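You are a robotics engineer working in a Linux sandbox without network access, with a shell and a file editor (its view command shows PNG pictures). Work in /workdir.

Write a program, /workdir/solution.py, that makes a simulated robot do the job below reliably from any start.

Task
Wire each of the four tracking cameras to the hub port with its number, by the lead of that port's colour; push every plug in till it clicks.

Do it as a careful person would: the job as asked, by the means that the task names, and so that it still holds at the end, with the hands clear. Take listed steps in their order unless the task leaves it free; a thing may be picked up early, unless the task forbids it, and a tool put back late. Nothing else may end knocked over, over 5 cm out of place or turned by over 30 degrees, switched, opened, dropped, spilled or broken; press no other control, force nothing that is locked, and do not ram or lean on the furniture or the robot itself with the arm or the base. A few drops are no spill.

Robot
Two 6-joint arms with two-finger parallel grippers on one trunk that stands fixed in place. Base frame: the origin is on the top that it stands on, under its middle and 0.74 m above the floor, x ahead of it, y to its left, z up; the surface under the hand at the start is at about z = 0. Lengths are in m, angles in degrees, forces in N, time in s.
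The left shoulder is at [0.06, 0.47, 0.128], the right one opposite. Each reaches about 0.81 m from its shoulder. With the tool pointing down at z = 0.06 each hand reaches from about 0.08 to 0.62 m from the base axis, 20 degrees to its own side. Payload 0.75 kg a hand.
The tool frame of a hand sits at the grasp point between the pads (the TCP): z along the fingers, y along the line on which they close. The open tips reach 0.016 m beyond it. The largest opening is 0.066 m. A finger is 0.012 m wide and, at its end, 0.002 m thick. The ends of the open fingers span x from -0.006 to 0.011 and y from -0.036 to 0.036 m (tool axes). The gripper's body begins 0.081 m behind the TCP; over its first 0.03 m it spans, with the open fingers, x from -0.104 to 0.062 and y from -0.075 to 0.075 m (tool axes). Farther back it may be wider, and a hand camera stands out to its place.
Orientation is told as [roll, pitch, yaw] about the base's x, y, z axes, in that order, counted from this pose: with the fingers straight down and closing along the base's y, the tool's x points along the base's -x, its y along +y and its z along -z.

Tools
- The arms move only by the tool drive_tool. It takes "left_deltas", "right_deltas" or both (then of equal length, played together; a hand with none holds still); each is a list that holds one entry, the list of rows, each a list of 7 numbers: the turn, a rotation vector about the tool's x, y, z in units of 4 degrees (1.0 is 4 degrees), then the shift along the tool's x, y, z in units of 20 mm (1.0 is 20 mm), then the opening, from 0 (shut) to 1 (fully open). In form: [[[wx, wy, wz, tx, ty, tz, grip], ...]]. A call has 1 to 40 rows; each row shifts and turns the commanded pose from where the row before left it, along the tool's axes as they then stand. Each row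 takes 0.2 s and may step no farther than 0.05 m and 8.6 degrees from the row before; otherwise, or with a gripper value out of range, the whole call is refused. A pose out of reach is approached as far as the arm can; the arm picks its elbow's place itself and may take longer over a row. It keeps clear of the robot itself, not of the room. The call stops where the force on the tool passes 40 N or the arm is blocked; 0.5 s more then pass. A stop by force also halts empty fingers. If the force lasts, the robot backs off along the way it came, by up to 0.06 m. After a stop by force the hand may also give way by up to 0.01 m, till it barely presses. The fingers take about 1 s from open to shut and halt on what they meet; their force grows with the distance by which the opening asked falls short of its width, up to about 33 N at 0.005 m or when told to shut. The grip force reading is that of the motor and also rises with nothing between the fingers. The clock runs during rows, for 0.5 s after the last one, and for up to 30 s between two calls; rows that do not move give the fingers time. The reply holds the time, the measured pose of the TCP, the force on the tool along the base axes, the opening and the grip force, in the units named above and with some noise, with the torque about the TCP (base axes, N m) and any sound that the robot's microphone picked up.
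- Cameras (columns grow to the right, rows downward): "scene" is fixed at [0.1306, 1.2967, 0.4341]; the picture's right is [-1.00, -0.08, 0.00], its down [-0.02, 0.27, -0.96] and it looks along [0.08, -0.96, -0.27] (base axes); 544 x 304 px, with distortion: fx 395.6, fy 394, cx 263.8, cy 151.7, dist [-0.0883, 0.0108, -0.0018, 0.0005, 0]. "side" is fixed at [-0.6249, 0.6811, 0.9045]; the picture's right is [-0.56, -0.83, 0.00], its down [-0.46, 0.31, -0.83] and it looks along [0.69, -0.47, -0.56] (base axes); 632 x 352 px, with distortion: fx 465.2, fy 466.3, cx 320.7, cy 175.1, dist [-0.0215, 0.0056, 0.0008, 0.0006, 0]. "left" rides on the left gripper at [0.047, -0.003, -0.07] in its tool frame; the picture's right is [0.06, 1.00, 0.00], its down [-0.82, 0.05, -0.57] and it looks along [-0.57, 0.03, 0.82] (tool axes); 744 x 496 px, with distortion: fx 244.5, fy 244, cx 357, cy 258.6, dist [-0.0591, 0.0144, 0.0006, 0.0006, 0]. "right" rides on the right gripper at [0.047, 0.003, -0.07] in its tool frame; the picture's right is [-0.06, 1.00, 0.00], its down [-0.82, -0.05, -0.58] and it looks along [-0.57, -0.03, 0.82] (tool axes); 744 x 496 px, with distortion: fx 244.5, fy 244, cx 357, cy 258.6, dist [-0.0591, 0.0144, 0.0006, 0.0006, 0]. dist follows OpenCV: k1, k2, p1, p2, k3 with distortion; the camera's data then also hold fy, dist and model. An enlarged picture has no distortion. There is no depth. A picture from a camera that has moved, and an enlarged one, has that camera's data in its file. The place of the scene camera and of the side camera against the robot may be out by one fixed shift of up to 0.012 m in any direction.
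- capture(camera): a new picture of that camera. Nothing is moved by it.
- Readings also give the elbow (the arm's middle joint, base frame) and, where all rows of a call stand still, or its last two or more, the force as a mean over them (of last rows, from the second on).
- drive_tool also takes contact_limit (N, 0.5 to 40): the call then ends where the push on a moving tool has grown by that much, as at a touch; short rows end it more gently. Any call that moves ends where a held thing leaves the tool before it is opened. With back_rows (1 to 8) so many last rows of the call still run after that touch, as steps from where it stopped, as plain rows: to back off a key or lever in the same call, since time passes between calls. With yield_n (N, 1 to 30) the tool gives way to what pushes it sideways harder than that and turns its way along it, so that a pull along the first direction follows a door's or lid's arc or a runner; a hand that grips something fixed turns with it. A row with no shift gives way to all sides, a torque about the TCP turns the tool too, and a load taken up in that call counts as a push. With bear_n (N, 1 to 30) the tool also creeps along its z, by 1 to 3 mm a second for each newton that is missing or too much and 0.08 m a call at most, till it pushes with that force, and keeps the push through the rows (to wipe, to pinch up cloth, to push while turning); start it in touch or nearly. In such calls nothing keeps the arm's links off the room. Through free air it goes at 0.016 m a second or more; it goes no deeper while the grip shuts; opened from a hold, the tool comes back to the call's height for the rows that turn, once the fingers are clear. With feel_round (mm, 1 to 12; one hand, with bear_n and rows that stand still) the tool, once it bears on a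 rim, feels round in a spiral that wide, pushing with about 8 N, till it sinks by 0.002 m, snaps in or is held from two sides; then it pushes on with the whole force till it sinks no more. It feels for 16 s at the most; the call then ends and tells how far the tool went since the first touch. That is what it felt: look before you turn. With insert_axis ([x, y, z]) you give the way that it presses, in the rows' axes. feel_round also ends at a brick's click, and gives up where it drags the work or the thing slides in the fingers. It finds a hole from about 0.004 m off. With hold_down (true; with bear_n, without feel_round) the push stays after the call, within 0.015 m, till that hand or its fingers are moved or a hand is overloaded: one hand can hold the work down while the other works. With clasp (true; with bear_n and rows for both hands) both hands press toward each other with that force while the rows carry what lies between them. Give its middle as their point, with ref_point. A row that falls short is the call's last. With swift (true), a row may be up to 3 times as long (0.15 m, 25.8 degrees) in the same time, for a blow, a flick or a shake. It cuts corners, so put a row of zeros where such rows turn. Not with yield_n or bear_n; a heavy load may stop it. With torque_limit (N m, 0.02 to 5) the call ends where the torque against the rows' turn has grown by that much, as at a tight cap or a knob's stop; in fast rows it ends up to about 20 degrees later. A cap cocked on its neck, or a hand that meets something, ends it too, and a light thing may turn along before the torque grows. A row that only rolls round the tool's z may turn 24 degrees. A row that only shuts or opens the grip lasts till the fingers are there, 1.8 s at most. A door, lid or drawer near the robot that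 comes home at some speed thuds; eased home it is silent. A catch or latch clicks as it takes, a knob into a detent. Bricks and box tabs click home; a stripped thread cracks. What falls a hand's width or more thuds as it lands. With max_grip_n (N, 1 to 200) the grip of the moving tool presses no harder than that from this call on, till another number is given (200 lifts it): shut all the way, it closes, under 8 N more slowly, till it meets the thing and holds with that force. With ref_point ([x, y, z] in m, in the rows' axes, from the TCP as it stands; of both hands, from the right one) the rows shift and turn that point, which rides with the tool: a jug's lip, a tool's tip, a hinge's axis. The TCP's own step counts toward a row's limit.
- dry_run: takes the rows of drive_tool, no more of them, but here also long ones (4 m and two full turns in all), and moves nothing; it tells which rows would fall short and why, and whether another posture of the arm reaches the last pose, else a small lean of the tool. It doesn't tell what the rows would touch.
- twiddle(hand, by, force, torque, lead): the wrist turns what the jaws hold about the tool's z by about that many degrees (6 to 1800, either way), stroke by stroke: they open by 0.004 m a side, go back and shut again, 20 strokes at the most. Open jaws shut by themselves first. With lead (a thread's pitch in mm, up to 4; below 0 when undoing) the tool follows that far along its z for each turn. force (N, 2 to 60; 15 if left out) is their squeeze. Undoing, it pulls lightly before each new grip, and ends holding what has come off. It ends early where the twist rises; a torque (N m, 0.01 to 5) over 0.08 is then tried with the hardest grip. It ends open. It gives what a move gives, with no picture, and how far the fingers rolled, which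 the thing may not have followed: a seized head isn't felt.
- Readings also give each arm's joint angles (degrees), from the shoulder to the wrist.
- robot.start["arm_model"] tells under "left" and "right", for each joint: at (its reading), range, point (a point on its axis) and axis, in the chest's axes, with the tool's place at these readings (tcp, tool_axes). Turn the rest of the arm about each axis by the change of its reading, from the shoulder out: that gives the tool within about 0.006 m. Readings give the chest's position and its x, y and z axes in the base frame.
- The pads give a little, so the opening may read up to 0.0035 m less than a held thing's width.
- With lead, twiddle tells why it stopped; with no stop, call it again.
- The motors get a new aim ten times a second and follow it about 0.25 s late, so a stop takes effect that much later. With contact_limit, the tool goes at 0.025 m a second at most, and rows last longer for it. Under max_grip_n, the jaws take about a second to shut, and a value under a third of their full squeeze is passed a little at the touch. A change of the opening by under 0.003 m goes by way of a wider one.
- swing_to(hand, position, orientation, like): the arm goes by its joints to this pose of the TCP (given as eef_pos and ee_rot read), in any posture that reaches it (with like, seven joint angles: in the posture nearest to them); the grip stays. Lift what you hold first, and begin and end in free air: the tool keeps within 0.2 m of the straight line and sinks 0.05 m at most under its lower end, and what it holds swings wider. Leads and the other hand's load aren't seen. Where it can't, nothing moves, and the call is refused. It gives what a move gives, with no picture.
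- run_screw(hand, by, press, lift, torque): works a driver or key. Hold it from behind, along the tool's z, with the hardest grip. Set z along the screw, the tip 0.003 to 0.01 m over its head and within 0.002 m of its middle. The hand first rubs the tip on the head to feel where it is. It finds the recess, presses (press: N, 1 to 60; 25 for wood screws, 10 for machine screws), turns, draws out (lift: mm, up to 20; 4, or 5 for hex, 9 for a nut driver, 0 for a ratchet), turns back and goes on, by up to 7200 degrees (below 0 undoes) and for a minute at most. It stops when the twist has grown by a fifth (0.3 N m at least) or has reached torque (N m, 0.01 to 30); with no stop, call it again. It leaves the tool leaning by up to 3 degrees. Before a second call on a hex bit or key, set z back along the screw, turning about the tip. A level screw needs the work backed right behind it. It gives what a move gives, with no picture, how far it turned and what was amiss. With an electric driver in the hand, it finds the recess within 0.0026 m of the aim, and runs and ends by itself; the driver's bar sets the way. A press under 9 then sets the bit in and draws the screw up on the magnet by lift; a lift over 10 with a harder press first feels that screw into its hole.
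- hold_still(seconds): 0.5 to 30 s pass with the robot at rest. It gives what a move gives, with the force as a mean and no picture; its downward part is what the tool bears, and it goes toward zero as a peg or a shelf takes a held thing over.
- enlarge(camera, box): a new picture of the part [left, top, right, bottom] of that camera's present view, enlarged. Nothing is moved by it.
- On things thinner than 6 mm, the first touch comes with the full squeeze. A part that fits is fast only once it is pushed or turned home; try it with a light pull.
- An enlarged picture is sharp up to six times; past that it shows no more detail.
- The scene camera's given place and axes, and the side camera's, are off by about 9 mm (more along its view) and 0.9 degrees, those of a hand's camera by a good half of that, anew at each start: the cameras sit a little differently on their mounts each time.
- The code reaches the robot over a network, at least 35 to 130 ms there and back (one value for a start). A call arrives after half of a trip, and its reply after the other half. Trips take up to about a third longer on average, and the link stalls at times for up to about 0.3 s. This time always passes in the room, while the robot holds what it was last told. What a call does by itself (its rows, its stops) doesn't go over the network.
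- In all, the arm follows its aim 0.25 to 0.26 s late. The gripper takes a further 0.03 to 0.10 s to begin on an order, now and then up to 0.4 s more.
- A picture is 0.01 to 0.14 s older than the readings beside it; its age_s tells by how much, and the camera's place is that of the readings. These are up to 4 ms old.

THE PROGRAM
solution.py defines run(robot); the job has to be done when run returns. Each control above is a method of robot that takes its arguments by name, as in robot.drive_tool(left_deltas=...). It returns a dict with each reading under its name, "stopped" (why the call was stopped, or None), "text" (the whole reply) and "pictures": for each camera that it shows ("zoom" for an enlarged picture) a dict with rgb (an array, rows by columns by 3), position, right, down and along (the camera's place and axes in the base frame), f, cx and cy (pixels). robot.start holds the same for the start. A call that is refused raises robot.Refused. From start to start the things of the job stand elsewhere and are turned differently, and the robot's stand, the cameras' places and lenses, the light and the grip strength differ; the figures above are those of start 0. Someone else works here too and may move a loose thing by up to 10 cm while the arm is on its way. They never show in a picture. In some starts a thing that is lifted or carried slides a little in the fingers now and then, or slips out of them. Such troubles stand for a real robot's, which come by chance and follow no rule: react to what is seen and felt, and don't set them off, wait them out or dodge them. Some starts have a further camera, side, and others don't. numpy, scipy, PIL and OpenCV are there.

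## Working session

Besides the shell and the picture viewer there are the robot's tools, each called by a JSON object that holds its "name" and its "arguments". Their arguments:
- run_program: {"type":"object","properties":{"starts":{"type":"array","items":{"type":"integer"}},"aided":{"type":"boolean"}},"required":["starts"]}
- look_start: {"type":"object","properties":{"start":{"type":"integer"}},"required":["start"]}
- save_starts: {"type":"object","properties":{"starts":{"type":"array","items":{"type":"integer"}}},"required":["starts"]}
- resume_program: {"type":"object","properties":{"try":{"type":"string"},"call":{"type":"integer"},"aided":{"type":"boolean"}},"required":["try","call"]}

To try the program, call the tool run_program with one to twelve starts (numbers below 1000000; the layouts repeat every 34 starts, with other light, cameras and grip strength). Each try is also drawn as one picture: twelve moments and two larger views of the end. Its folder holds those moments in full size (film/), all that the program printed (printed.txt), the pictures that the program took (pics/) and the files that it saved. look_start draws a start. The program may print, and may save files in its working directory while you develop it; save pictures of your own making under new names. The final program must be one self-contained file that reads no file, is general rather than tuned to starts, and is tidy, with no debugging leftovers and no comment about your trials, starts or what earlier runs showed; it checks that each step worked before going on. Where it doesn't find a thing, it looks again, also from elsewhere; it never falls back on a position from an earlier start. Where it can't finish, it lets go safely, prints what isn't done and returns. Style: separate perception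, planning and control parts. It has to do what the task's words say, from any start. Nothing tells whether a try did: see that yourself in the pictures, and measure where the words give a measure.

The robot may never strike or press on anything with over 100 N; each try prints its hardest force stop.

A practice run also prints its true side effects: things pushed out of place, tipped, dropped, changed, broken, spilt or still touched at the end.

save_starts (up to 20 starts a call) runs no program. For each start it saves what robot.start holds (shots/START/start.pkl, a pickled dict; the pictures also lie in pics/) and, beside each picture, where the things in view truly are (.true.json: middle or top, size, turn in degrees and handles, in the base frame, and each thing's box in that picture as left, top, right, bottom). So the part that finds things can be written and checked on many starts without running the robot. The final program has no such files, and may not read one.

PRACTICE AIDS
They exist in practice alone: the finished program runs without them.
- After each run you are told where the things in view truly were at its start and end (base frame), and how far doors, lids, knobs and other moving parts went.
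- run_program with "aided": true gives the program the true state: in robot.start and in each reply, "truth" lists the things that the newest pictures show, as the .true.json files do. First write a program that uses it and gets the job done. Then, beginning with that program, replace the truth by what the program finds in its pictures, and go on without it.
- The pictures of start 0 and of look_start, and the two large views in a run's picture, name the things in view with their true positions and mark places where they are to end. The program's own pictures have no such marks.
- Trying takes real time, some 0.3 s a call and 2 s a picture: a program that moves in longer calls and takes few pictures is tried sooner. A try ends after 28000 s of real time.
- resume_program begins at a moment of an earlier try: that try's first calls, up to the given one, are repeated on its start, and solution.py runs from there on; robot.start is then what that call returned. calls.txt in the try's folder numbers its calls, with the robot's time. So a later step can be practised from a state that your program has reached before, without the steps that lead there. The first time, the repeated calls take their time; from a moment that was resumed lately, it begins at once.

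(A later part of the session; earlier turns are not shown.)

```bash
cd /workdir && cat src/g_room.py && cat src/d_plug.py && cat rep.py && cat dbg.py && cat ed.py
```

```text
# ------------------------------------------------------------------------ the things on the table

class Socket:
    """A socket: where it roughly is, and where each hand has seen it from close by."""

    def __init__(self, colour, rough):
        self.colour, self.rough = colour, rough
        self.close = {}
        self.filled = self.secured = False
        self.pushed_by = self.pushed_at = None
        self.tries = self.fumbles = self.pulls = self.pushes = 0
        self.spots, self.missed = [], []    # where its plug was put down, and its lead not caught

    def level(self, name):
        """Its pose for a hand, upright and square to the rail."""
        return pose(self.close.get(name, self.rough)[:3, 3], self.rough[:3, :3])


class Plug:
    """A loose plug as last seen; a hidden one is known only by its lead running out of sight."""

    def __init__(self, colour, place, score, hidden=False):
        self.colour, self.pose, self.score, self.hidden = colour, place, score, hidden
        self.covers, self.crowded = [], False


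class Rail:
    """The row of cameras and the hub, put together from pictures of their sockets."""

    def __init__(self, pictures):
        """`pictures` holds, for each picture, its camera's place and its (colour, pose) finds."""
        groups = [np.array([socket[:3, 3] for _, socket in finds]) for _, finds in pictures]
        spread = np.vstack([group - group.mean(axis=0) for group in groups])
        slope = spread[:, 0] @ spread[:, 1] / (spread[:, 1] @ spread[:, 1] + 1e-3)
        turn = rot("z", -np.degrees(np.arctan(slope)))
        self.frame = pose(np.vstack(groups).mean(axis=0), turn)
        self.sockets = []
        sightings = [(np.linalg.norm(socket[:3, 3] - eye), colour, tuple(socket[:3, 3]))
                     for eye, finds in pictures for colour, socket in finds]
        for _, colour, place in sorted(sightings):
            known = self.of(colour)
            if len(known) < 2 and all(abs(s.rough[1, 3] - place[1]) > 0.07 for s in known):
                self.sockets.append(Socket(colour, pose(place, turn)))

    def of(self, colour):
        return sorted((s for s in self.sockets if s.colour == colour), key=lambda s: s.rough[1, 3])

    def gap(self, points):
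        """How far points lie in front of the sockets."""
        return -apply(inverse(self.frame), points)[..., 0]

    def face_x(self, y):
        origin, normal = self.frame[:3, 3], self.frame[:3, 0]
        return origin[0] - (y - origin[1]) * normal[1] / normal[0]

    def keep_off(self, tool):
        return shifted(tool, -max(CARRY_GAP - self.gap(tool[:3, 3]), 0) * self.frame[:3, 0])


def gripper_points(opening):
    """Points on the outside of the gripper, in the tool frame."""
    half = opening / 2
    sections = np.array([(-0.003, 0.008, half + 0.003, 0.0165),
                         (-0.015, 0.015, half + 0.018, -0.015),
                         (-0.028, 0.025, half + 0.034, -0.045)])
    sections = np.vstack([np.linspace(a, b, 4) for a, b in zip(sections, sections[1:])]
                         + [[(-0.022, 0.022, 0.075, z) for z in (-0.078, -0.1)],
                            [(-0.104, -0.06, 0.024, z) for z in (-0.081, -0.125)],
                            [(0.04, 0.062, 0.02, -0.06), (-0.04, 0.04, 0.04, -0.16)]])
    return np.array([(x, y, z) for front, back, side, z in sections
                     for x in np.linspace(front, back, 3) for y in np.linspace(-side, side, 5)])


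class Room:
    """What a gripper has to keep clear of: the rail, plugs already in, and the robot's own body."""

    ELBOW_ROOM = 0.235      # from a foot's axis; farther out the body is in no grasp's way

    def __init__(self, rail, arms):
        self.rail = rail
        self.feet = np.array([arm.shoulder[:2] for arm in arms])
        self.posts = [(np.zeros(2), 0.04, 0.6)]
        for foot in self.feet:
            self.posts += [(foot, 0.105, 0.011), (foot, 0.085, 0.15)]

    def foot_distance(self, places):
        return np.linalg.norm(np.asarray(places)[..., None, :2] - self.feet, axis=-1).min(axis=-1)

    def body_distance(self, places):
        """How far places are from the axis of a foot, or from the slimmer trunk between them."""
        trunk = np.linalg.norm(np.asarray(places)[..., :2], axis=-1) + 0.045
        return np.minimum(self.foot_distance(places), trunk)

    def openness(self, places):
        """How far places lie within the part of the table where plugs are easy to take."""
        return np.minimum(self.body_distance(places) - self.ELBOW_ROOM,
                          self.rail.gap(places) - CARRY_GAP + 0.01)

    def toward_body(self, place):
        axes = np.vstack([self.feet, (0, 0)]) - place[:2]
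        return unit([*axes[np.argmin(np.linalg.norm(axes, axis=1))], 0])

    def clearance(self, name, tool, opening):
        points = apply(tool, gripper_points(opening))
        gaps = [np.maximum(np.linalg.norm(points[:, :2] - middle, axis=1) - radius,
                           points[:, 2] - top) for middle, radius, top in self.posts]
        for socket in self.rail.sockets:
            local = apply(inverse(socket.level(name)), points)
            boxes = [((0.05, 0, 0.015), (0.05, 0.075, 0.06))]
            if socket.filled:
                boxes.append(((-0.03, 0, 0), (0.03, 0.009, 0.008)))
            gaps += [np.max(np.abs(local - middle) - half, axis=1) for middle, half in boxes]
        return float(np.min(gaps))


# ------------------------------------------------------------------------ plugs

def box_outline(eye, centre, size, rounding, spacing=0.0012):
    """Points on the outline of a rounded box seen from `eye`, with tangents and normals."""
    half = np.asarray(size) / 2 - rounding
    rows = [np.zeros((0, 9))]
    for a in range(3):
        b, c = (a + 1) % 3, (a + 2) % 3
        tangent = np.eye(3)[a]
        for sb, sc in itertools.product((-1, 1), repeat=2):
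            corner = np.array(centre, float)
            corner[[b, c]] += sb * half[b], sc * half[c]
            normal = unit(np.cross(tangent, corner - eye))
            normal *= np.sign(normal[b] * sb + normal[c] * sc)
            if normal[b] * sb >= 0 and normal[c] * sc >= 0:
                run = np.linspace(-1, 1, int(2 * half[a] / spacing)) * (half[a] - 0.0007)
                points = corner + rounding * normal + run[:, None] * tangent
                rows.append(np.c_[points, np.tile(np.r_[tangent, normal], (len(run), 1))])
    return np.vstack(rows)


def behind_box(eye, points, half):
    """Whether the line of sight to each point passes through a box about the origin."""
    ray = points - eye
    ray = np.where(np.abs(ray) < 1e-9, 1e-9, ray)
    crossings = np.stack([(-half - eye) / ray, (half - eye) / ray])
    enter, leave = crossings.min(axis=0).max(axis=1), crossings.max(axis=0).min(axis=1)
    return (enter < leave) & (enter < 1)


def plug_edges(eye):
    """Outline points of a plug's body and metal tip as seen from `eye`, and which are metal."""
    body = box_outline(eye, (0, 0, 0), BODY, BODY_ROUNDING)
    length = TIP[0] - TIP_CHAMFER
    tip = box_outline(eye, (BODY[0] / 2 + length / 2, 0, 0), (length, *TIP[1:]), 0.0, 0.0008)
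    tip = tip[~behind_box(eye, tip[:, :3], BODY / 2 + 0.0003)]
    rows = np.vstack([body, tip])
    return rows[:, :3], rows[:, 3:6], rows[:, 6:], np.arange(len(rows)) >= len(body)


def fit_plug(view, colour, guess, sigma, reach=0.003, prior=None):
    """Refine a plug's pose. Returns it with the shares of body and tip outline that were seen."""
    member = view.member(colour)
    scale = view.pixels_per_metre(guess[:3, 3])
    prior = guess if prior is None else prior
    current, seen = guess, (0.0, 0.0)
    for stage, span in enumerate((reach, reach, reach / 2, 0.001, 0.0006, 0.0005)):
        span = max(span * scale, 1.5)
        points, tangents, outwards, metal = plug_edges(apply(inverse(current), view.eye))
        turn = current[:3, :3].T
        pixels, normals = outward_normals(view, apply(current, points), tangents @ turn,
                                          outwards @ turn)
        spread = max(0.0004 * scale, 0.7)
        lines, offsets = profiles(view.rgb, pixels, normals, span, spread)
        change = np.linalg.norm(slope(lines), axis=2)
        own, _ = profiles(member, pixels, normals, span, spread)
        inner, outer = np.roll(own, 6, axis=1), np.roll(own, -6, axis=1)
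        fitting = np.where(metal[:, None], (1 - inner) * (stage > 1), np.maximum(inner - outer, 0))
        found, strength = peaks(change, offsets, span, np.minimum(change, 0.3) * fitting)
        usable = view.inside(pixels, 4) & (strength > 0.015)
        if usable.sum() < 10:
            return current, (0.0, 0.0)
        weights = usable * np.clip(strength / 0.1, 0, 1)
        current, error = solve_pose(view, current, points, pixels + found[:, None] * normals,
                                    normals, weights, prior, sigma, max(0.6, span / 5))
        good = usable & (np.abs(error) < max(0.7, 0.00022 * scale))
        seen = (good[~metal].mean(), good[metal].mean() if metal.any() else 0.0)
    return current, seen


def plug_probes():
    """Points of a plug's plan: on its body, on its boot, beside its body, on its metal tip."""
    x, y = BODY[:2] / 2
    body = [(a, b) for a in np.linspace(-x + 0.002, x - 0.002, 6) for b in (-0.006, 0, 0.006)]
    boot = [(-x - a, 0) for a in (0.002, 0.005, 0.008, 0.011, 0.014, 0.017)]
    beside = [(a, s * (y + 0.003)) for a in np.linspace(-x, x, 6) for s in (-1, 1)]
    beside += [(-x - a, s * 0.0085) for a in (0.004, 0.009) for s in (-1, 1)]
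    tip = [(x + a, b) for a in (0.005, 0.009) for b in (-0.003, 0, 0.003)]
    return [np.array(points) for points in (body, boot, beside, tip)]


class TableMap:
    """A picture laid out flat at the heights of a lying plug's foot, axis and top."""

    STEP = 0.001

    def __init__(self, view, table, half_size):
        """`table` is a pose on the table top in the middle of the square to be mapped."""
        self.view, self.table, self.half = view, table, np.array(half_size, float)
        x, y = np.meshgrid(*(np.arange(-h, h, self.STEP) for h in self.half))
        self.pixels = [view.project(apply(table, np.stack([x, y, np.full_like(x, z)], axis=-1)))
                       for z in (0.002, 0.008, 0.0135)]
        self.layers = {colour: [sample(view.member(colour), pixels) for pixels in self.pixels]
                       for colour in COLOURS}

    def cells(self, places):
        return (places + self.half) / self.STEP

    def candidates(self, colour):
        """Places where the colour lies thicker than a cable."""
        mask = (np.minimum(self.layers[colour][1], self.layers[colour][2]) > 0.5).astype(np.uint8)
        depth = cv2.GaussianBlur(cv2.distanceTransform(mask, cv2.DIST_L2, 5), (0, 0), 1.0)
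        crest = depth >= cv2.dilate(depth, np.ones((17, 17)))
        tops = np.argwhere(crest & (depth > 4.0) & (depth < 14))
        tops = sorted(tops, key=lambda top: abs(depth[tuple(top)] - 8))[:14]
        return [top[::-1] * self.STEP - self.half for top in tops]

    def match(self, colour, place):
        """The best lie of a plug of this colour near a place: its score and its pose."""
        foot, axis, top = self.layers[colour]
        others = np.max([self.layers[c][2] for c in COLOURS if c != colour], axis=0)
        maps = (np.maximum(np.minimum(foot, top), 0.6 * others), np.maximum(axis, 0.5 * others),
                np.minimum(foot, top), np.minimum(axis, top))
        best = np.array([*place, 0.0])
        for span, step, turns in ((0.012, 0.002, np.arange(0, 360, 10)),
                                  (0.002, 0.0007, np.arange(-9, 10, 1.5))):
            grid = np.arange(-span, span + 1e-6, step)
            tries = best + np.array(list(itertools.product(grid, grid, turns)))
            cos, sin = np.cos(np.radians(tries[:, 2:])), np.sin(np.radians(tries[:, 2:]))
            score = np.zeros(len(tries))
            for image, probe, weight in zip(maps, plug_probes(), (0.75, 0.25, -0.6, -0.4)):
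                places = np.stack([tries[:, :1] + cos * probe[:, 0] - sin * probe[:, 1],
                                   tries[:, 1:2] + sin * probe[:, 0] + cos * probe[:, 1]], axis=-1)
                score += weight * sample(image, self.cells(places)).mean(axis=1)
            best = (tries[np.argmax(score)] if span > 0.01
                    else tries[score >= score.max() - 0.01].mean(axis=0))
        return score.max(), self.table @ pose((*best[:2], BODY[2] / 2), rot("z", best[2]))

    def plugs(self, colour, least=0.7):
        """The plugs of a colour on the map as (score, pose), best first."""
        finds = sorted((self.match(colour, place) for place in self.candidates(colour)),
                       key=lambda find: -find[0])
        kept = []
        for score, plug in finds:
            if score > least and all(np.linalg.norm((plug - k)[:3, 3]) > 0.015 for _, k in kept):
                kept.append((score, plug))
        return kept

    def lead(self, *colours):
        """Base frame places, two millimetres apart, where leads of these colours lie."""
        mask = np.max([self.layers[colour][0] for colour in colours], axis=0) > 0.5
        places = np.argwhere(mask[::2, ::2])[:, ::-1] * 2 * self.STEP - self.half
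        return apply(self.table, np.c_[places, np.full(len(places), CABLE / 2)])

    def clutter(self, colour):
        return self.lead(*(c for c in COLOURS if c != colour))

    def pieces(self, colour):
        """Poses of straight bits of a lead's cable with no other lead close by."""
        own, others = self.lead(colour), self.clutter(colour)
        pieces = []
        for place in own[np.unique(np.round(own[:, :2] / 0.008), axis=0, return_index=True)[1]]:
            near = own[np.linalg.norm(own - place, axis=1) < 0.013]
            if len(near) > 12 and not np.any(np.linalg.norm(others - place, axis=1) < 0.012):
                spread, axes = np.linalg.eigh(np.cov(near[:, :2].T))
                if spread[0] < 0.003 ** 2 and spread[1] > 0.0055 ** 2:
                    yaw = np.degrees(np.arctan2(axes[1, 1], axes[0, 1]))
                    pieces.append(pose(near.mean(axis=0), rot("z", yaw)))
        return pieces

    def pieces_behind(self, colour, plug):
        """The pieces of a plug's own end of its lead, by their distance from it along the lead."""
        pieces = self.pieces(colour)
        own = np.unique(np.round(self.lead(colour)[:, :2] / 0.005), axis=0) * 0.005
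        places = np.vstack([apply(plug, (-0.03, 0, 0))[:2], *(p[:2, 3] for p in pieces), own])
        hops = np.linalg.norm(places[:, None] - places, axis=2) + 1e-6
        ways = dijkstra(hops * (1 + hops / 0.025) * (hops < 0.07), indices=0)[1:len(pieces) + 1]
        return [pieces[i] for i in np.argsort(ways) if ways[i] < 0.33]


def on_side(plug):
    """Whether a plug lies on its narrow side."""
    return abs(plug[2, 1]) > abs(plug[2, 2])


def fit_rolled(view, colour, start):
    """Fit a plug from one first guess; returns its merit, its pose and the share of body seen."""
    plug, _ = fit_plug(view, colour, start, [0.012] * 3 + [6] * 3)
    plug, seen = fit_plug(view, colour, plug, [0.012] * 3 + [6] * 3, 0.0015, start)
    return 0.7 * seen[0] + 0.3 * seen[1], plug, seen[0]


def measure_lying(view, colour, guess, was_on_side):
    """The pose of a lying plug, however it is rolled, and the share of its outline seen."""
    fits = []
    for slide in (0, -0.005, 0.005):
        if all(seen < 0.75 for _, _, seen in fits):
            fits += [fit_rolled(view, colour, guess @ pose((slide, 0, 0), rot("x", roll)))
                     for roll in np.arange(-67.5, 91, 22.5)]
    clear = [fit for fit in fits if fit[2] > 0.65 or on_side(fit[1]) == was_on_side]
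    _, plug, seen = max(clear or fits, key=lambda fit: (
        fit[0] + 0.06 * (on_side(fit[1]) == was_on_side) + 0.03 * (fit[1][2, 2] > 0.98)))
    return plug @ pose(turn=rot("x", 180 * (plug[2, 2] < 0))), seen


def outline_colour(view, colour, plugs):
    """For each pose of a plug: how its outline stands out, and how far its ends spill colour."""
    points, tangents, outwards, metal = plug_edges(apply(inverse(plugs[0]), view.eye))

    def coloured(probes):
        probes = np.einsum("nij,kj->nki", plugs[:, :3, :3], probes) + plugs[:, None, :3, 3]
        return sample(view.member(colour), view.project(probes))

    within, outside, middle = (coloured(probes[~metal]) for probes in (
        points - 0.001 * outwards, points + 0.001 * outwards, 0.45 * points))
    ends = [(tangents[:, 1] * points[:, 2] * side > 0)[~metal] for side in (-1, 1)]
    spill = np.max([outside @ end / max(end.sum(), 1) for end in ends], axis=0)
    # Unlike a plug, a socket's frame has no colour in its middle.
    return (within - outside).mean(axis=1) + 2 * np.minimum(middle.mean(axis=1) - 0.45, 0), spill


def measure_held(view, colour, guess):
    """The pose of a plug between the fingers, wherever it has slid to from `guess`; or None."""
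    tries = np.array([guess] + [guess @ pose((x, 0, z), turn)
                                for turn in rot("y", np.arange(-24.0, 25.0, 6.0)[:, None])
                                for x in np.arange(-0.014, 0.0141, 0.002)
                                for z in np.arange(-0.012, 0.0091, 0.0015)])
    starts = guess, *tries[np.argsort(-outline_colour(view, colour, tries)[0])[:5]]
    found = []
    for start in starts:
        plug, seen = fit_plug(view, colour, start, [0.005, 0.002, 0.005, 2, 6, 2], 0.002)
        (contrast,), (spill,) = outline_colour(view, colour, plug[None])
        seen = seen[0] + 0.3 * seen[1]
        if seen > 0.45 and contrast > 0.2 and spill < 0.8:
            found.append((seen + contrast + 0.15 * (start is guess), plug))
    return max(found, key=lambda fit: fit[0], default=(0, None))[1]


def measure_offered(view, colour, guess, slack):
    """The pose of a plug that the other hand holds, within `slack` of `guess`; or None."""
    steps, ray = np.arange(-slack, slack + 1e-4, 0.0015), unit(guess[:3, 3] - view.eye)
    starts = [guess]
    for depth in (-0.6 * slack, 0, 0.6 * slack):
        tries = np.array([shifted(guess @ pose((x, y, 0)), depth * ray)
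                          for x in steps for y in steps])
        starts += list(tries[np.argsort(-outline_colour(view, colour, tries)[0])[:3]])
    fits = (fit_rolled(view, colour, start) for start in starts)
    _, plug, seen = max(fits, key=lambda fit: fit[0])
    return plug if seen > 0.35 and turn_between(plug, guess) < 35 else None


def measure_seat(view, colour, guess):
    """How far a plug stands out of its socket, which is near `guess`; None if that isn't seen."""
    body = pose((-BODY[0] / 2, 0, 0))
    fits = []
    for start in likely_sockets(view, colour, guess):
        local = inverse(start @ body)
        fits.append(fit_socket(view, colour, start, [0.004] * 3 + [2] * 3, 0.0012, lambda points:
                               behind_box(apply(local, view.eye), apply(local, points), BODY / 2)))
    socket, seen = max(fits, key=lambda fit: fit[1].sum())
    if min(seen[0, :2].max(), seen[0, 2], seen[1, 2]) < 0.4:
        return None
    outline = box_outline(apply(inverse(socket @ body), view.eye), (0, 0, 0), BODY, BODY_ROUNDING)
    edge = outline[(outline[:, 4] > 0) & (outline[:, 0] > 0)]
    gaps = np.arange(-0.001, 0.008, 0.0001)
    places = edge[:, :3] - gaps[:, None, None] * (1, 0, 0)
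    tint = view.rgb @ np.float32(FRAME_TINTS[colour])
    on, off = (sample(tint, view.project(apply(socket @ body, places + step * edge[:, 6:])))
               for step in (-0.0004, 0.0004))
    contrast = np.median(on - off, axis=1)
    return gaps[np.argmax(contrast)] if contrast.max() > 0.015 else np.inf


def colour_share(view, colours, points):
    """The share of the points at which a picture shows one of the colours."""
    pixels = view.project(points)[None]
    return float(np.mean(np.max([sample(view.member(c), pixels) for c in colours], axis=0) > 0.5))


def leads_across(view, colour, plug, ahead):
    """The colours of the other leads that lie across a plug, up to `ahead` of its middle."""
    top = [apply(plug, (x, 0, 0)) + (0, 0, 0.007 if x < BODY[0] / 2 else 0.004)
           + y * unit(np.cross((0, 0, 1), plug[:3, 0]))
           for x in np.arange(-0.011, ahead, 0.002) for y in (-0.004, 0, 0.004)]
    return [c for c in COLOURS if c != colour and colour_share(view, [c], np.array(top)) > 0.07]


def lead_beside(view, colour, plug):
    """Whether another lead lies where the fingers go."""
    beside = [(x, side * y, -0.005) for x in np.arange(-0.012, 0.0121, 0.002)
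              for y in np.arange(0.012, 0.02, 0.002) for side in (-1, 1)]
    places = apply(pose(plug[:3, 3], rot("z", heading(plug))), beside)
    return colour_share(view, [c for c in COLOURS if c != colour], places) > 0.03


from dev import *
def replay(d,n):
    class R: start=pickle.load(open(f'shots/{n}/start.pkl','rb'))
    hands={k:S.Hand(R,k) for k in S.HANDS}
    calls=[l.split() for l in open(d+'/calls.txt')]
    pt=[int(c[0]) for c in calls if c[3] in('capture','enlarge')]
    fs=sorted([f for f in glob.glob(d+'/pics/*.png') if not f.split('/')[-1].startswith('000')],key=lambda f:int(f.split('/')[-1].split('_')[0]))
    files=dict(zip(pt,fs))
    def get(c,name=None):
        f=files[c]; h=hands[name or ('left' if 'left' in f else 'right')]
        v=S.View(pic(f),h.gains); h.tool=v.pose@S.inverse(h.told_mount); v.place(h.tool@h.mount); return v
    for c in pt[:2]:
        v=get(c); h=hands['left' if 'left' in files[c] else 'right']; h.calibrate(v)
    return hands,files,get
D=lambda T:'%s %s'%(np.round(T[:3,3]*1000).astype(int).tolist(),np.round(S.Rotation.from_matrix(T[:3,:3]).as_euler('xyz',degrees=True)).astype(int).tolist())


# ---- development only
import pickle as _pk, functools as _ft, traceback as _tb, time as _tm
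_LOG=[]; _T=[]; _NOW=[0.0]; _CALL=[0]
def D(T): return '%s %s'%(np.round(T[:3,3]*1000,1).tolist(),np.round(Rotation.from_matrix(T[:3,:3]).as_euler('xyz',degrees=True),0).astype(int).tolist())
def say(*a): _T.append('%5.0f c%-3d '%(_NOW[0],_CALL[0])+' '.join(str(x) for x in a))
def keep(tag,**kw):
    for k,v in kw.items():
        if isinstance(v,View):
            kw[k]=dict(pose=v.pose,n=getattr(v,'n',None),hand=getattr(v,'hand',None))
    _LOG.append((tag,kw))
def dump():
    _pk.dump(_LOG,open('log.pkl','wb')); open('trace.txt','w').write('\n'.join(_T)+'\n')
def after(owner,name):
    def deco(f):
        g=getattr(owner,name) if owner else globals()[name]
        def w(*a,**k):
            r=g(*a,**k); f(r,*a,**k); return r
        if owner: setattr(owner,name,w)
        else: globals()[name]=w
    return deco
def G(g): return 'grasp(%d,%d,%d)'%(g.yaw,g.pitch,g.roll)
_N=[0]; _STAT={}
def stat(k): _STAT[k]=_STAT.get(k,0)+1
@after(Hand,'look')
def _(v,h,*a,**k):
    _CALL[0]+=1; v.n=_N[0]; v.hand=h.name; _N[0]+=1; keep('look',view=v,tool=h.tool,opening=h.opening)
@after(Hand,'read')
def _(r,h,reply):
    _NOW[0]=reply['time']; _CALL[0]+=('arm_model' not in reply)
    extra=[l for l in reply['text'].split('\n') if not l.startswith(('left_','right_','chest','time','left joints','right joints','stops so far'))]
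    t=' | '.join(extra)
    t=re.sub(r'the force on the tool changed by as much.*','LIMIT',t); t=re.sub(r'\(the readings are from.*','',t); t=t.replace('hand out of reach, approached as far as the arm can','OUT')
    if extra and 'arm_model' not in reply: say('    !',h.name,t[:200])
    if 'OUT' in t: stat('out')
    if 'passed its limit' in t or 'blocked' in t: stat('forcestop')
@after(Hand,'move')
def _(r,h,*tools,**k):
    if not r and 'contact_limit' not in k: say('    ! move short',h.name,D(h.tool),'wanted',D(tools[-1])); stat('short')
@after(Hand,'calibrate')
def _(r,h,v): say('calib',h.name,r,D(inverse(h.told_mount)@h.mount))
@after(None,'find_sockets')
def _(r,v,*a,**k):
    say('  sockets #%d'%v.n,[(c[0],int(T[0,3]*1000),int(T[1,3]*1000),int(T[2,3]*1000)) for c,T in r])
    for c,T in r: keep('socket',view=v,socket=T)
@after(None,'loose_plugs')
def _(r,t,*a):
    say('  loose #%d'%t.view.n,[(p.colour[0],round(float(p.score),2),int(p.pose[0,3]*1000),int(p.pose[1,3]*1000),int(heading(p.pose))) for p in r])
@after(None,'measure_lying')
def _(r,v,c,g,w): keep('plug',view=v,plug=r[0],colour=c,guess=g,kind='lying'); say('  lying #%d'%v.n,c,D(r[0]),round(r[1],2))
@after(None,'leads_across')
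def _(r,v,c,p,ahead):
    if r: say('    covered' if ahead>0.02 else '    TRAPPED #%d'%v.n,r); stat('covered' if ahead>0.02 else 'trapped')
    if ahead<0.02: keep('plug',view=v,plug=p,colour=c,guess=p,kind='lifted')
@after(None,'measure_held')
def _(r,v,c,g):
    keep('plug',view=v,plug=g if r is None else r,colour=c,guess=g,kind='held')
    if r is None: say('  held NOT FOUND #%d'%v.n); stat('heldfail')
    else: say('  held #%d change'%v.n,D(inverse(g)@r))
@after(Entry,'sight_mouth')
def _(r,e,v):
    keep('socket',view=v,socket=e.seen)
    say('  sight True off',np.round(e.offset()*1000,1).tolist(),'sock',D(e.seen),'held',D(e.held))
@after(Entry,'line_up')
def _(r,e):
    if not r: say('  lined False'); stat('badhold')
@after(None,'measure_socket')
def _(r,v,c,g,h): say('  msock #%d'%v.n,None if r is None else np.round((inverse(g)@r)[:3,3]*1000,1).tolist())
_enter0=Entry.enter
def _enter1(e,aim):
    h=e.hand; offs=[]; mv=h.move
    def m(*a,**k):
        r=mv(*a,**k); offs.append(np.round(e.offset()*1000,1).tolist()); return r
    h.move=m
    try: r=_enter0(e,aim)
    finally: del h.move
    say('  enter',r,len(offs),*offs[-5:]); r or stat('touch'); return r
Entry.enter=_enter1
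@after(Job,'find_rail')
def _(r,j): say('RAIL',D(j.rail.frame))
@after(Hand,'bear')
def _(r,h,way,f,*a,**k): say('  bear',f,h.clicks,h.reply[h.name+'_wrist_force'],'spare',int(1000*h.arm.spare_reach(h.tool)))
@after(Entry,'push_home')
def _(r,e):
    say('  home',r,np.round(e.offset()*1000,1).tolist())
    stat('in' if r else 'miss')
@after(None,'seen_empty')
def _(r,v,c,s,slack):
    if slack<0.02 and r is not None: say('  STILL EMPTY'); stat('notsit')
@after(Hand,'could_go')
def _(r,h,tools): _CALL[0]+=1; None
@after(Planner,'pull')
def _(r,pl,plug,pieces,cl,n): say(' pull',len(pieces),None if r is None else (r[0].name,G(r[1]),D(r[2]),np.round(r[3],2).tolist())); stat('pull')
@after(None,'draw_lead')
def _(r,*a): say('  drawn',np.round(r,3))
@after(None,'catch_lead')
def _(r,*a):
    say('  pull caught',r)
    if not r: stat('pullfail')
@after(None,'sight_piece')
def _(r,v,c,p): say('  piece #%d'%v.n,None if r is None else D(r))
@after(None,'measure_seat')
def _(r,v,c,g):
    keep('seat',view=v,socket=g,colour=c); say('SEAT #%d'%v.n,c,int(g[1,3]*1000),None if r is None else round(r*1000,1))
    if r is None: stat('seatunseen')
    elif r>=SEATED_GAP: stat('seatgap')
@after(None,'close_in')
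def _(r,h,rail,p,g): say('  closed in',r,np.round((h.tool-g.tool(p.pose,0,p.crowded))[:3,3]*1000,1).tolist())
@after(None,'close_in')
def _(r,*a): r or stat('closefail')
@after(Hand,'set_opening')
def _(r,h,o):
    if o==0: say('  shut',h.opening)
@after(None,'grip_plug')
def _(r,h,p,g):
    if not r: say('  GRIP FAILED'); stat('gripfail')
@after(None,'set_down')
def _(r,h,t): say('  set down',D(t)); stat('down')
@after(Planner,'shift')
def _(r,pl,plug,*a): say(' shift',None if r is None else (r[0].name,G(r[1]),D(r[2])))
@after(Planner,'next_task')
def _(r,pl,*a):
    if r: say('TASK',r[0].colour,'socket y',int(r[0].rough[1,3]*1000),'plug',D(r[1].pose),'gap',int(1000*pl.rail.gap(r[1].pose[:3,3])),'tries',r[0].tries,'hidden'*r[1].hidden)
@after(Job,'search')
def _(r,j,o): say('SEARCHED',j.missing()); stat('search')
@after(None,'push_again')
def _(r,h,s): say('PUSHED AGAIN',s.colour,r,h.clicks); stat('again')
@after(Hand,'listen')
def _(r,h,reply):
    if reply.get('heard') and 'snap' not in str(reply['heard']): stat(str(reply['heard']))
@after(Planner,'handover')
def _(r,pl,plug,*a):
    if on_side(plug): say(' handover',None if r is None else (r.giver.name,G(r.lift),D(r.meeting)))
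@after(None,'measure_offered')
def _(r,v,c,g,sl):
    keep('plug',view=v,plug=g if r is None else r,colour=c,guess=g,kind='offered'); say('  offered #%d'%v.n,None if r is None else D(inverse(g)@r))
@after(None,'hand_over')
def _(r,*a): say('  HANDED',r); stat('handed' if r else 'handfail')
@after(Job,'let_go')
def _(r,j): say('LET GO'); stat('letgo')
_take=Job.take
def _take2(j,h,s,p,g,room):
    say(' take',h.name,G(g),'clear',round(1000*j.planner.clearance(h.arm,g,p.pose))); stat('take'); return _take(j,h,s,p,g,room)
Job.take=_take2
_run=run
def run(robot):
    try: _run(robot)
    except Exception: say(_tb.format_exc()); print(_tb.format_exc()[-600:])
    finally: print(_STAT); dump()
def sub(f,a,b):
    p='/workdir/src/'+f if not f.startswith('/') else f; t=open(p).read(); assert t.count(a)==1,(f,t.count(a),a[:60]); open(p,'w').write(t.replace(a,b))
def between(f,a,b,new):
    p='/workdir/src/'+f if not f.startswith('/') else f; t=open(p).read(); i=t.index(a); j=t.index(b,i) if b else len(t); open(p,'w').write(t[:i]+new+t[j:])
```

```bash
cd /workdir && cat src/a_head.py src/c_socket.py src/k_hand.py
```

```text
"""Wire four tracking cameras to their hub ports with the leads of the ports' colours.

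Each colour marks two sockets, one on a camera and one on the hub. The hand cameras find the
sockets and the loose plugs; a hand takes a plug from above, lines it up by sight and pushes it in.

Parts: geometry, perception, planning, control, job. Lengths are in m, angles in degrees.
A pose is a 4 x 4 matrix. Plug and socket frames have x along the way in, y left and z up.
"""
import itertools
import re

import cv2
import numpy as np
from scipy.sparse.csgraph import dijkstra
from scipy.spatial.transform import Rotation

COLOURS = ("red", "yellow", "green", "blue")
HANDS = ("left", "right")

# A plug, about the middle of its body.
BODY = np.array([0.028, 0.017, 0.015])
BODY_ROUNDING = 0.0018
TIP = np.array([0.0128, 0.012, 0.0082])
TIP_CHAMFER = 0.0016
NOSE = BODY[0] / 2 + TIP[0]
CABLE = 0.006

# A socket's print, width by height: the coloured frame outside and inside, and the metal rim.
FRAME_OUTER = np.array([0.029, 0.0258])
FRAME_INNER = np.array([0.0191, 0.0163])
RIM = np.array([0.0136, 0.0097])


# ======================================================================== geometry

def rot(axis, degrees):
    return Rotation.from_euler(axis, degrees, degrees=True).as_matrix()


def pose(position=(0.0, 0.0, 0.0), turn=None):
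    matrix = np.eye(4)
    matrix[:3, 3] = position
    if turn is not None:
        matrix[:3, :3] = turn
    return matrix


def inverse(matrix):
    return pose(-matrix[:3, :3].T @ matrix[:3, 3], matrix[:3, :3].T)


def apply(matrix, points):
    return np.asarray(points, float) @ matrix[:3, :3].T + matrix[:3, 3]


def shifted(matrix, step):
    return pose(matrix[:3, 3] + step, matrix[:3, :3])


def turn_vector(turn):
    """The rotation vector of a rotation matrix, in degrees."""
    return Rotation.from_matrix(turn).as_rotvec(degrees=True)


def turn_matrix(vector):
    return Rotation.from_rotvec(vector, degrees=True).as_matrix()


def distance(first, second):
    return float(np.linalg.norm(first[:3, 3] - second[:3, 3]))


def turn_between(first, second):
    return float(np.linalg.norm(turn_vector(first[:3, :3].T @ second[:3, :3])))


def heading(matrix):
    return float(np.degrees(np.arctan2(matrix[1, 0], matrix[0, 0])))


def wrap(degrees):
    return (degrees + 180.0) % 360.0 - 180.0


def unit(vectors):
    vectors = np.asarray(vectors, float)
    return vectors / (np.linalg.norm(vectors, axis=-1, keepdims=True) + 1e-12)


# ------------------------------------------------------------------------ sockets

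def socket_edges(count=9):
    """Points on a socket's print: place, tangent, outward direction, rectangle and side."""
    rows = []
    for ring, size in enumerate((FRAME_OUTER, FRAME_INNER, RIM)):
        for side, (y, z) in enumerate(((1, 0), (-1, 0), (0, 1), (0, -1))):
            for s in np.linspace(-0.8, 0.8, count):
                place = (0, (y + s * abs(z)) * size[0] / 2, (z + s * abs(y)) * size[1] / 2)
                rows.append((*place, 0, abs(z), abs(y), 0, y, z, ring, side))
    rows = np.array(rows)
    return rows[:, :3], rows[:, 3:6], rows[:, 6:9], rows[:, 9].astype(int), rows[:, 10].astype(int)


def fit_socket(view, colour, guess, sigma, reach=0.002, hidden=None):
    """Refine a socket's pose. Returns it with the share of each rectangle's sides that was seen.

    `hidden` tells which base frame points something in the hand covers.
    """
    points, tangents, outwards, ring, side = socket_edges()
    tint = view.rgb @ np.float32(FRAME_TINTS[colour])
    light = view.rgb.mean(axis=2)
    scale = view.pixels_per_metre(guess[:3, 3])
    current, good = guess, np.zeros(len(points), bool)
    for span in (reach, reach / 2, 0.0007, 0.0005):
        span = max(span * scale, 1.5)
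        turn = current[:3, :3].T
        world = apply(current, points)
        pixels, normals = outward_normals(view, world, tangents @ turn, outwards @ turn)
        spread = max(0.0007 * scale, 0.7)
        lines, offsets = profiles(tint, pixels, normals, span, spread)
        response = slope(lines) * np.where(ring == 0, -1, 1)[:, None]
        lines, _ = profiles(light, pixels, normals, span, spread)
        gap = int(np.clip(0.0006 * scale, 1.5, 4) / PROFILE_STEP)
        ridge = lines - (np.roll(lines, gap, axis=1) + np.roll(lines, -gap, axis=1)) / 2
        response[ring == 2] = ridge[ring == 2]
        found, strength = peaks(response, offsets, span)
        usable = view.inside(pixels, span + 4) & (strength > 0.008) & ((ring < 2) | (scale > 2500))
        if hidden is not None:
            usable &= ~hidden(world)
        if usable.sum() < 8:
            return current, np.zeros((3, 4))
        weights = usable * np.clip(strength / 0.03, 0, 1)
        slack = max(0.5, span / 6)
        current, error = solve_pose(view, current, points, pixels + found[:, None] * normals,
                                    normals, weights, guess, sigma, slack)
        good = usable & (np.abs(error) < max(0.6, 0.00017 * scale))
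    seen = [[good[(ring == r) & (side == s)].mean() for s in range(4)] for r in range(3)]
    return current, np.array(seen)


def likely_sockets(view, colour, guess, hidden=None):
    """The three poses near `guess`, and turned like it, at which a frame stands out best."""
    points, _, outwards, ring, _ = socket_edges()
    points, inwards = points[ring < 2], (outwards * np.where(ring == 0, -1, 1)[:, None])[ring < 2]
    tint = view.rgb @ np.float32(FRAME_TINTS[colour])
    across = np.arange(-0.0105, 0.0106, 0.0007)
    shifts = np.array(list(itertools.product((-0.006, 0, 0.006), across, across)))
    places = points + shifts[:, None]
    on, off = (sample(tint, view.project(apply(guess, places + step * inwards)))
               for step in (0.0007, -0.0007))
    contrast = np.clip(on - off, -0.03, 0.03)
    if hidden is not None:
        contrast *= ~hidden(apply(guess, places.reshape(-1, 3))).reshape(on.shape)
    return [guess @ pose(shift) for shift in shifts[np.argsort(-contrast.sum(axis=1))[:3]]]


def measure_socket(view, colour, guess, hidden):
    """The pose of a socket of known turn, near `guess` and partly hidden by the hand; or None."""
    fits = [fit_socket(view, colour, start, [0.004] * 3 + [0.5] * 3, 0.0012, hidden)
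            for start in (guess, *likely_sockets(view, colour, guess, hidden))]
    socket, seen = max(fits, key=lambda fit: fit[1].sum())
    if seen[:, :2].sum() < 0.5 or seen[:, 2:].sum() < 1.5:
        return None
    if min(seen[:2].sum(axis=0)[:2]) < 1:
        # Too little is seen to tell its distance, so that stays as it was.
        ray = socket[:3, 3] - view.eye
        way = guess[:3, 0]
        socket = shifted(socket, ray * ((guess - socket)[:3, 3] @ way) / (ray @ way))
    return socket


def frame_response(tint, step):
    """How well a coloured frame, upright and of the right size, is centred at each map cell."""
    outer, inner = FRAME_OUTER / 2 / step, FRAME_INNER / 2 / step
    middle, band = (outer + inner) / 2, (outer - inner).mean()
    thin = max(1, int(round(band / 2)))
    contrasts = []
    for axis in (0, 1):
        length = int(inner[1 - axis]) * 2 - 1
        strip = cv2.blur(tint, (thin, length) if axis == 0 else (length, thin))
        for sign in (-1, 1):
            on, out, within = (np.roll(strip, sign * int(round(d)), axis=1 - axis) for d in
                               (middle[axis], middle[axis] + band, middle[axis] - band))
            contrasts += [on - out, on - within]
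    contrasts = np.sort(contrasts, axis=0)
    return (contrasts[0] + contrasts[1]) / 2


def search_sockets(view, colour, faces, width, height, count):
    """Likely poses of sockets of a colour on the given trial faces, best first."""
    step = 0.001
    y, z = np.meshgrid(np.arange(-width, width, step), np.arange(-height, height, step))
    cells = np.stack([np.zeros_like(y), y, z], axis=-1)
    tint = view.rgb @ np.float32(FRAME_TINTS[colour])
    if view.pixels_per_metre(faces[0][:3, 3]) > 2 / step:
        tint = cv2.GaussianBlur(tint, (0, 0), 1.5)
    finds = []
    for face in faces:
        pixels = view.project(apply(face, cells))
        response = frame_response(sample(tint, pixels), step) * view.inside(pixels)
        tops = (response > 0.012) & (response >= cv2.dilate(response, np.ones((15, 15))))
        finds += [(response[i, j], face @ pose(cells[i, j])) for i, j in np.argwhere(tops)]
    best = []
    for _, found in sorted(finds, key=lambda find: -find[0]):
        ray = unit(found[:3, 3] - view.eye)
        if len(best) < count and all(ray @ unit(b[:3, 3] - view.eye) < 0.9992 for b in best):
            best.append(found)
    return best


def frame_colour(view, socket):
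    """The lead colour that a socket's frame has against its own dark middle, or None."""
    points, _, _, ring, _ = socket_edges()
    band = (points[ring == 0] + points[ring == 1]) / 2
    on, within = (np.median(sample(view.rgb, view.project(apply(socket, p))[None])[0], axis=0)
                  for p in (band, 0.45 * points[ring == 2]))
    own = np.maximum(on - 0.7 * within, 1e-3)
    hue, saturation, _ = cv2.cvtColor(np.float32([[own]]), cv2.COLOR_RGB2HSV)[0, 0]
    for colour, (low, high, _) in HUES.items():
        if saturation > 0.25 and abs(wrap(hue - (low + high) / 2)) < (high - low) / 2 + 7:
            return colour
    return None


def find_sockets(view, faces, width, height, colours=COLOURS):
    """The sockets that a picture shows clearly near the trial faces, as (colour, pose)."""
    finds = []
    for colour in colours:
        for guess in search_sockets(view, colour, faces, width, height, 5):
            socket, seen = fit_socket(view, colour, guess, [0.03] * 3 + [4] * 3)
            if seen[:2].mean() > 0.75 and frame_colour(view, socket) == colour:
                finds.append((colour, socket))
    return finds


# ======================================================================== control

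FULL_OPENING = 0.066
PAD_GIVE = 0.0017       # the most by which a held plug reads narrower than it is
SAG = np.array([0.0, 0.0, 0.007])
TRAVEL_HEIGHT, CARRY_HEIGHT = 0.15, 0.08


class Hand:
    """One arm with its gripper and camera.

    The joints are soft, so every move is commanded as a step from the measured pose.
    """

    def __init__(self, robot, name):
        self.robot, self.name = robot, name
        self.side = 1.0 if name == "left" else -1.0
        self.arm = ArmModel(robot.start, name)
        self.gains = white_balance(robot.start["pictures"][name])
        self.grip = 1.0
        self.clicks = 0
        self.read(robot.start)
        self.aimed_turn = self.tool[:3, :3]
        # The camera in the tool frame: as the readings have it, and as it really sits.
        self.told_mount = inverse(self.tool) @ View(robot.start["pictures"][name], self.gains).pose
        self.mount = self.told_mount

    def read(self, reply):
        self.reply = reply
        self.tool = pose(reply[self.name + "_eef_pos"],
                         rot("xyz", reply[self.name + "_ee_rot"]) @ TOOL_DOWN)
        self.opening = reply[self.name + "_opening"]
        self.listen(reply)

    def listen(self, reply):
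        """Count the sounds of a plug's catch taking."""
        self.clicks += len(re.findall("snap|click", str(reply.get("heard"))))

    def holds(self):
        return self.grip == 0 and self.opening > 0.008

    def look(self, around=None, width=None):
        """A new picture: the whole view, or `width` pixels round a point, enlarged."""
        if around is None:
            reply = self.robot.capture(camera=self.name)
        else:
            whole = View(self.robot.start["pictures"][self.name], self.gains)
            whole.place(self.tool @ self.mount)
            size = np.array([whole.width, whole.height])
            box = size * width / whole.width
            corner = np.clip(whole.project(around) - box / 2, 0, size - box)
            reply = self.robot.enlarge(camera=self.name,
                                       box=[int(v) for v in (*corner, *(corner + box))])
        self.listen(reply)
        view = View(reply["pictures"][self.name if around is None else "zoom"], self.gains)
        self.tool = view.pose @ inverse(self.told_mount)
        view.place(self.tool @ self.mount)
        return view

    def calibrate(self, view):
        """Find how the camera sits from where it sees the fingertips; True if it saw them well."""
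        seen_at, share = fit_fingers(view, self.tool, self.opening)
        if share < 0.7:
            return False
        self.mount = inverse(seen_at) @ view.pose
        view.place(self.tool @ self.mount)
        return True

    def swing(self, tool):
        """Go by the joints to a pose in free air, into the elbow-up posture."""
        angles = Rotation.from_matrix(tool[:3, :3] @ TOOL_DOWN).as_euler("xyz", degrees=True)
        self.read(self.robot.swing_to(hand=self.name, position=(tool[:3, 3] + SAG).tolist(),
                                      orientation=angles.tolist(),
                                      like=self.arm.posture(tool).tolist()))
        self.aimed_turn = tool[:3, :3]

    def drive(self, rows, **options):
        """Play rows; True unless they were stopped."""
        rows = [[float(v) for v in (*row, self.grip)] for row in rows]
        for first in range(0, len(rows), 40):
            self.read(self.robot.drive_tool(**{self.name + "_deltas": [rows[first:first + 40]]},
                                            **options))
            if self.reply["stopped"]:
                self.aimed_turn = self.tool[:3, :3]
                return False
        return True

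    def rows(self, tools):
        """The rows that lead from pose to pose, and the commanded turn after them."""
        rows, last, turn = [], self.tool, self.aimed_turn
        for new in tools:
            spin = new[:3, :3] @ last[:3, :3].T
            rows.append(np.r_[turn.T @ turn_vector(spin) / 4, turn.T @ (new - last)[:3, 3] / 0.02])
            turn, last = spin @ turn, new
        return rows, turn

    def move(self, *tools, step=0.04, rest=1, **options):
        """Go through poses; True if the tool has come near the last one."""
        way = [new for last, goal in zip((self.tool, *tools), tools)
               for new in self.arm.between(last, goal, step, 7.0)]
        rows, self.aimed_turn = self.rows(way)
        done = self.drive(rows + [np.zeros(6)] * rest, **options)
        if turn_between(self.tool, pose(turn=self.aimed_turn)) > 10:
            self.aimed_turn = self.tool[:3, :3]
        return done and distance(self.tool, tools[-1]) < 0.025

    def sweep(self, goal):
        """Go through free air to a pose that is turned far from the present one."""
        return self.move(*self.arm.arc(np.array(self.reply[self.name + "_joint angles"]), goal))

    def could_go(self, tools):
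        """Whether the robot would let the hand travel to the first pose and on through the rest."""
        way = self.arm.route(self.tool, tools[0], TRAVEL_HEIGHT)
        way = way[:-2:3] + way[-2:] + tools[1:]
        rows = [[float(v) for v in (*row, self.grip)] for row in self.rows(way)[0]]
        reply = self.robot.dry_run(**{self.name + "_deltas": [rows]})
        self.listen(reply)
        short = re.search(r"fall short: rows? ([0-9, ]+)", reply["text"])
        return not short or max(map(int, re.findall(r"[0-9]+", short[1]))) <= len(way) - len(tools)

    def travel(self, goal):
        """Take the empty hand over everything to a pose."""
        goal = self.arm.drawn_in(goal)
        if distance(self.tool, goal) < 0.04 and turn_between(self.tool, goal) < 15:
            return self.move(goal)
        return self.move(*self.arm.route(self.tool, goal, TRAVEL_HEIGHT))

    def carry(self, goal, rail):
        """Take a plug to a pose, low down and well in front of the rail."""
        way = self.arm.route(self.tool, goal, CARRY_HEIGHT, rail.keep_off)
        return self.move(*way) and self.holds()

    def bear(self, way, force, rows, **options):
        """Creep along a direction for so many rows' time, until pushing with a force."""
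        return self.drive([np.zeros(6)] * rows, bear_n=force,
                          insert_axis=(self.aimed_turn.T @ way).tolist(), **options)

    def lower(self, tool):
        """Go slowly down to a pose, or until the hand touches something."""
        self.move(tool, step=0.004, rest=0, contact_limit=12)

    def set_opening(self, opening):
        self.grip = float(np.clip(opening / FULL_OPENING, 0, 1))
        self.drive([np.zeros(6)])

    def back_away(self, length=0.05):
        """Draw the fingers back and up."""
        away = unit(UP - self.tool[:3, 2])
        return self.move(shifted(self.tool, length * away), step=0.02, rest=0)

    def park(self):
        goal = pose((0.25, 0.42 * self.side, 0.22), tool_turn(0, 10))
        if self.tool[2, 2] > -0.65 and self.tool[2, 3] > 0.08:
            self.sweep(goal)
        if distance(self.tool, goal) > 0.05 and not self.travel(goal):
            self.move(shifted(self.tool, max(0.2 - self.tool[2, 3], 0) * UP))
            self.swing(goal)
```

```bash
cd /workdir && ls runs/044_start3426 && cat runs/044_start3426/printed.txt && awk '{print $1,$2,$3,$4}' runs/044_start3426/calls.txt | grep -n "capture\|enlarge" | awk '{printf "%s:%s ", $1,$4}' | sed 's/[0-9]*:\([0-9]*\):/\1:/g' | head -c 3000; echo; tail -3 runs/044_start3426/calls.txt | cut -c1-200; ls shots | head -80 | tr '\n' ' '
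```

```text
calls.txt
film
film.png
pics
printed.txt
solution.py
Not done: the green lead has 1 of its 2 plugs in.
4:capture 6:capture 8:capture 10:capture 13:capture 15:capture 17:capture 20:capture 22:capture 24:capture 27:capture 30:enlarge 36:capture 38:capture 46:capture 47:enlarge 49:capture 51:enlarge 58:capture 61:enlarge 63:capture 71:capture 73:enlarge 79:capture 82:enlarge 84:enlarge 86:enlarge 97:capture 101:capture 102:enlarge 105:capture 107:capture 110:capture 112:capture 124:capture 126:capture 128:enlarge 134:capture 137:enlarge 139:enlarge 141:enlarge 152:capture 155:capture 156:enlarge 159:capture 162:enlarge 170:capture 173:enlarge 175:enlarge 177:enlarge 189:capture 192:capture 193:enlarge 195:capture 198:capture 201:enlarge 207:capture 210:enlarge 212:enlarge 214:enlarge 227:capture 229:capture 231:enlarge 237:capture 239:capture 248:capture 249:enlarge 251:capture 253:capture 255:enlarge 261:capture 264:enlarge 266:enlarge 268:enlarge 279:capture 281:capture 282:enlarge 284:capture 286:enlarge 292:capture 295:enlarge 297:capture 305:capture 307:enlarge 313:capture 316:enlarge 318:enlarge 320:enlarge 331:capture 333:capture 335:capture 339:capture 342:capture 344:capture 356:capture 358:capture 360:capture 362:capture 364:capture 366:capture 368:capture 369:enlarge 371:capture 373:capture 375:enlarge 381:capture 384:enlarge 386:enlarge 388:enlarge 399:capture 401:capture 403:capture 405:capture 407:capture 409:capture 411:capture 413:capture 415:capture 417:capture 420:capture 422:capture 424:capture 427:capture 429:capture 431:capture 434:capture 436:capture 438:capture 441:capture 443:capture 446:capture 448:capture 450:capture 453:capture 455:capture 457:capture 459:capture 461:capture 463:capture 465:capture 467:capture 469:capture 472:capture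 474:capture 476:capture 479:capture 481:capture 483:capture 486:capture 488:capture 490:capture 493:capture 495:capture 498:capture 500:capture 502:capture 505:capture 507:capture 509:capture 511:capture 514:capture 516:capture 518:capture 521:capture 523:capture 525:capture 528:capture 530:capture 532:capture 535:capture 537:capture 540:capture 542:capture 544:capture 547:capture 549:capture 551:capture 553:capture 555:capture 557:capture 559:capture 561:capture 563:capture 566:capture 568:capture 570:capture 573:capture 575:capture 577:capture 580:capture 582:capture 584:capture 587:capture 589:capture 592:capture 594:capture 596:capture 599:capture 601:capture 603:capture 605:capture 607:capture 610:capture 612:capture 614:capture 617:capture 619:capture 621:capture 624:capture 626:capture 628:capture 631:capture 633:capture 636:capture 638:capture 640:capture 643:capture 645:capture 647:capture 649:capture 651:capture 653:capture 655:capture 657:capture 659:capture 661:capture 663:capture 665:capture 668:capture 670:capture 672:capture 675:capture 677:capture 679:capture 682:capture 684:capture 686:capture 689:capture 691:capture 694:capture 696:capture 698:capture 701:capture 703:capture 705:capture 707:capture 709:capture 711:capture 713:capture 715:capture 717:capture 719:capture 721:enl
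733 992.6 s drive_tool
734 992.7 s enlarge
735 996.0 s drive_tool
0 1 10 11 12 13 14 15 16 17 18 19 2 20 21 22 23 24 25 26 27 28 29 3 30 31 32 33 34 3426 35 4 40 49 5 51 59 6 60 7 8 9 
```

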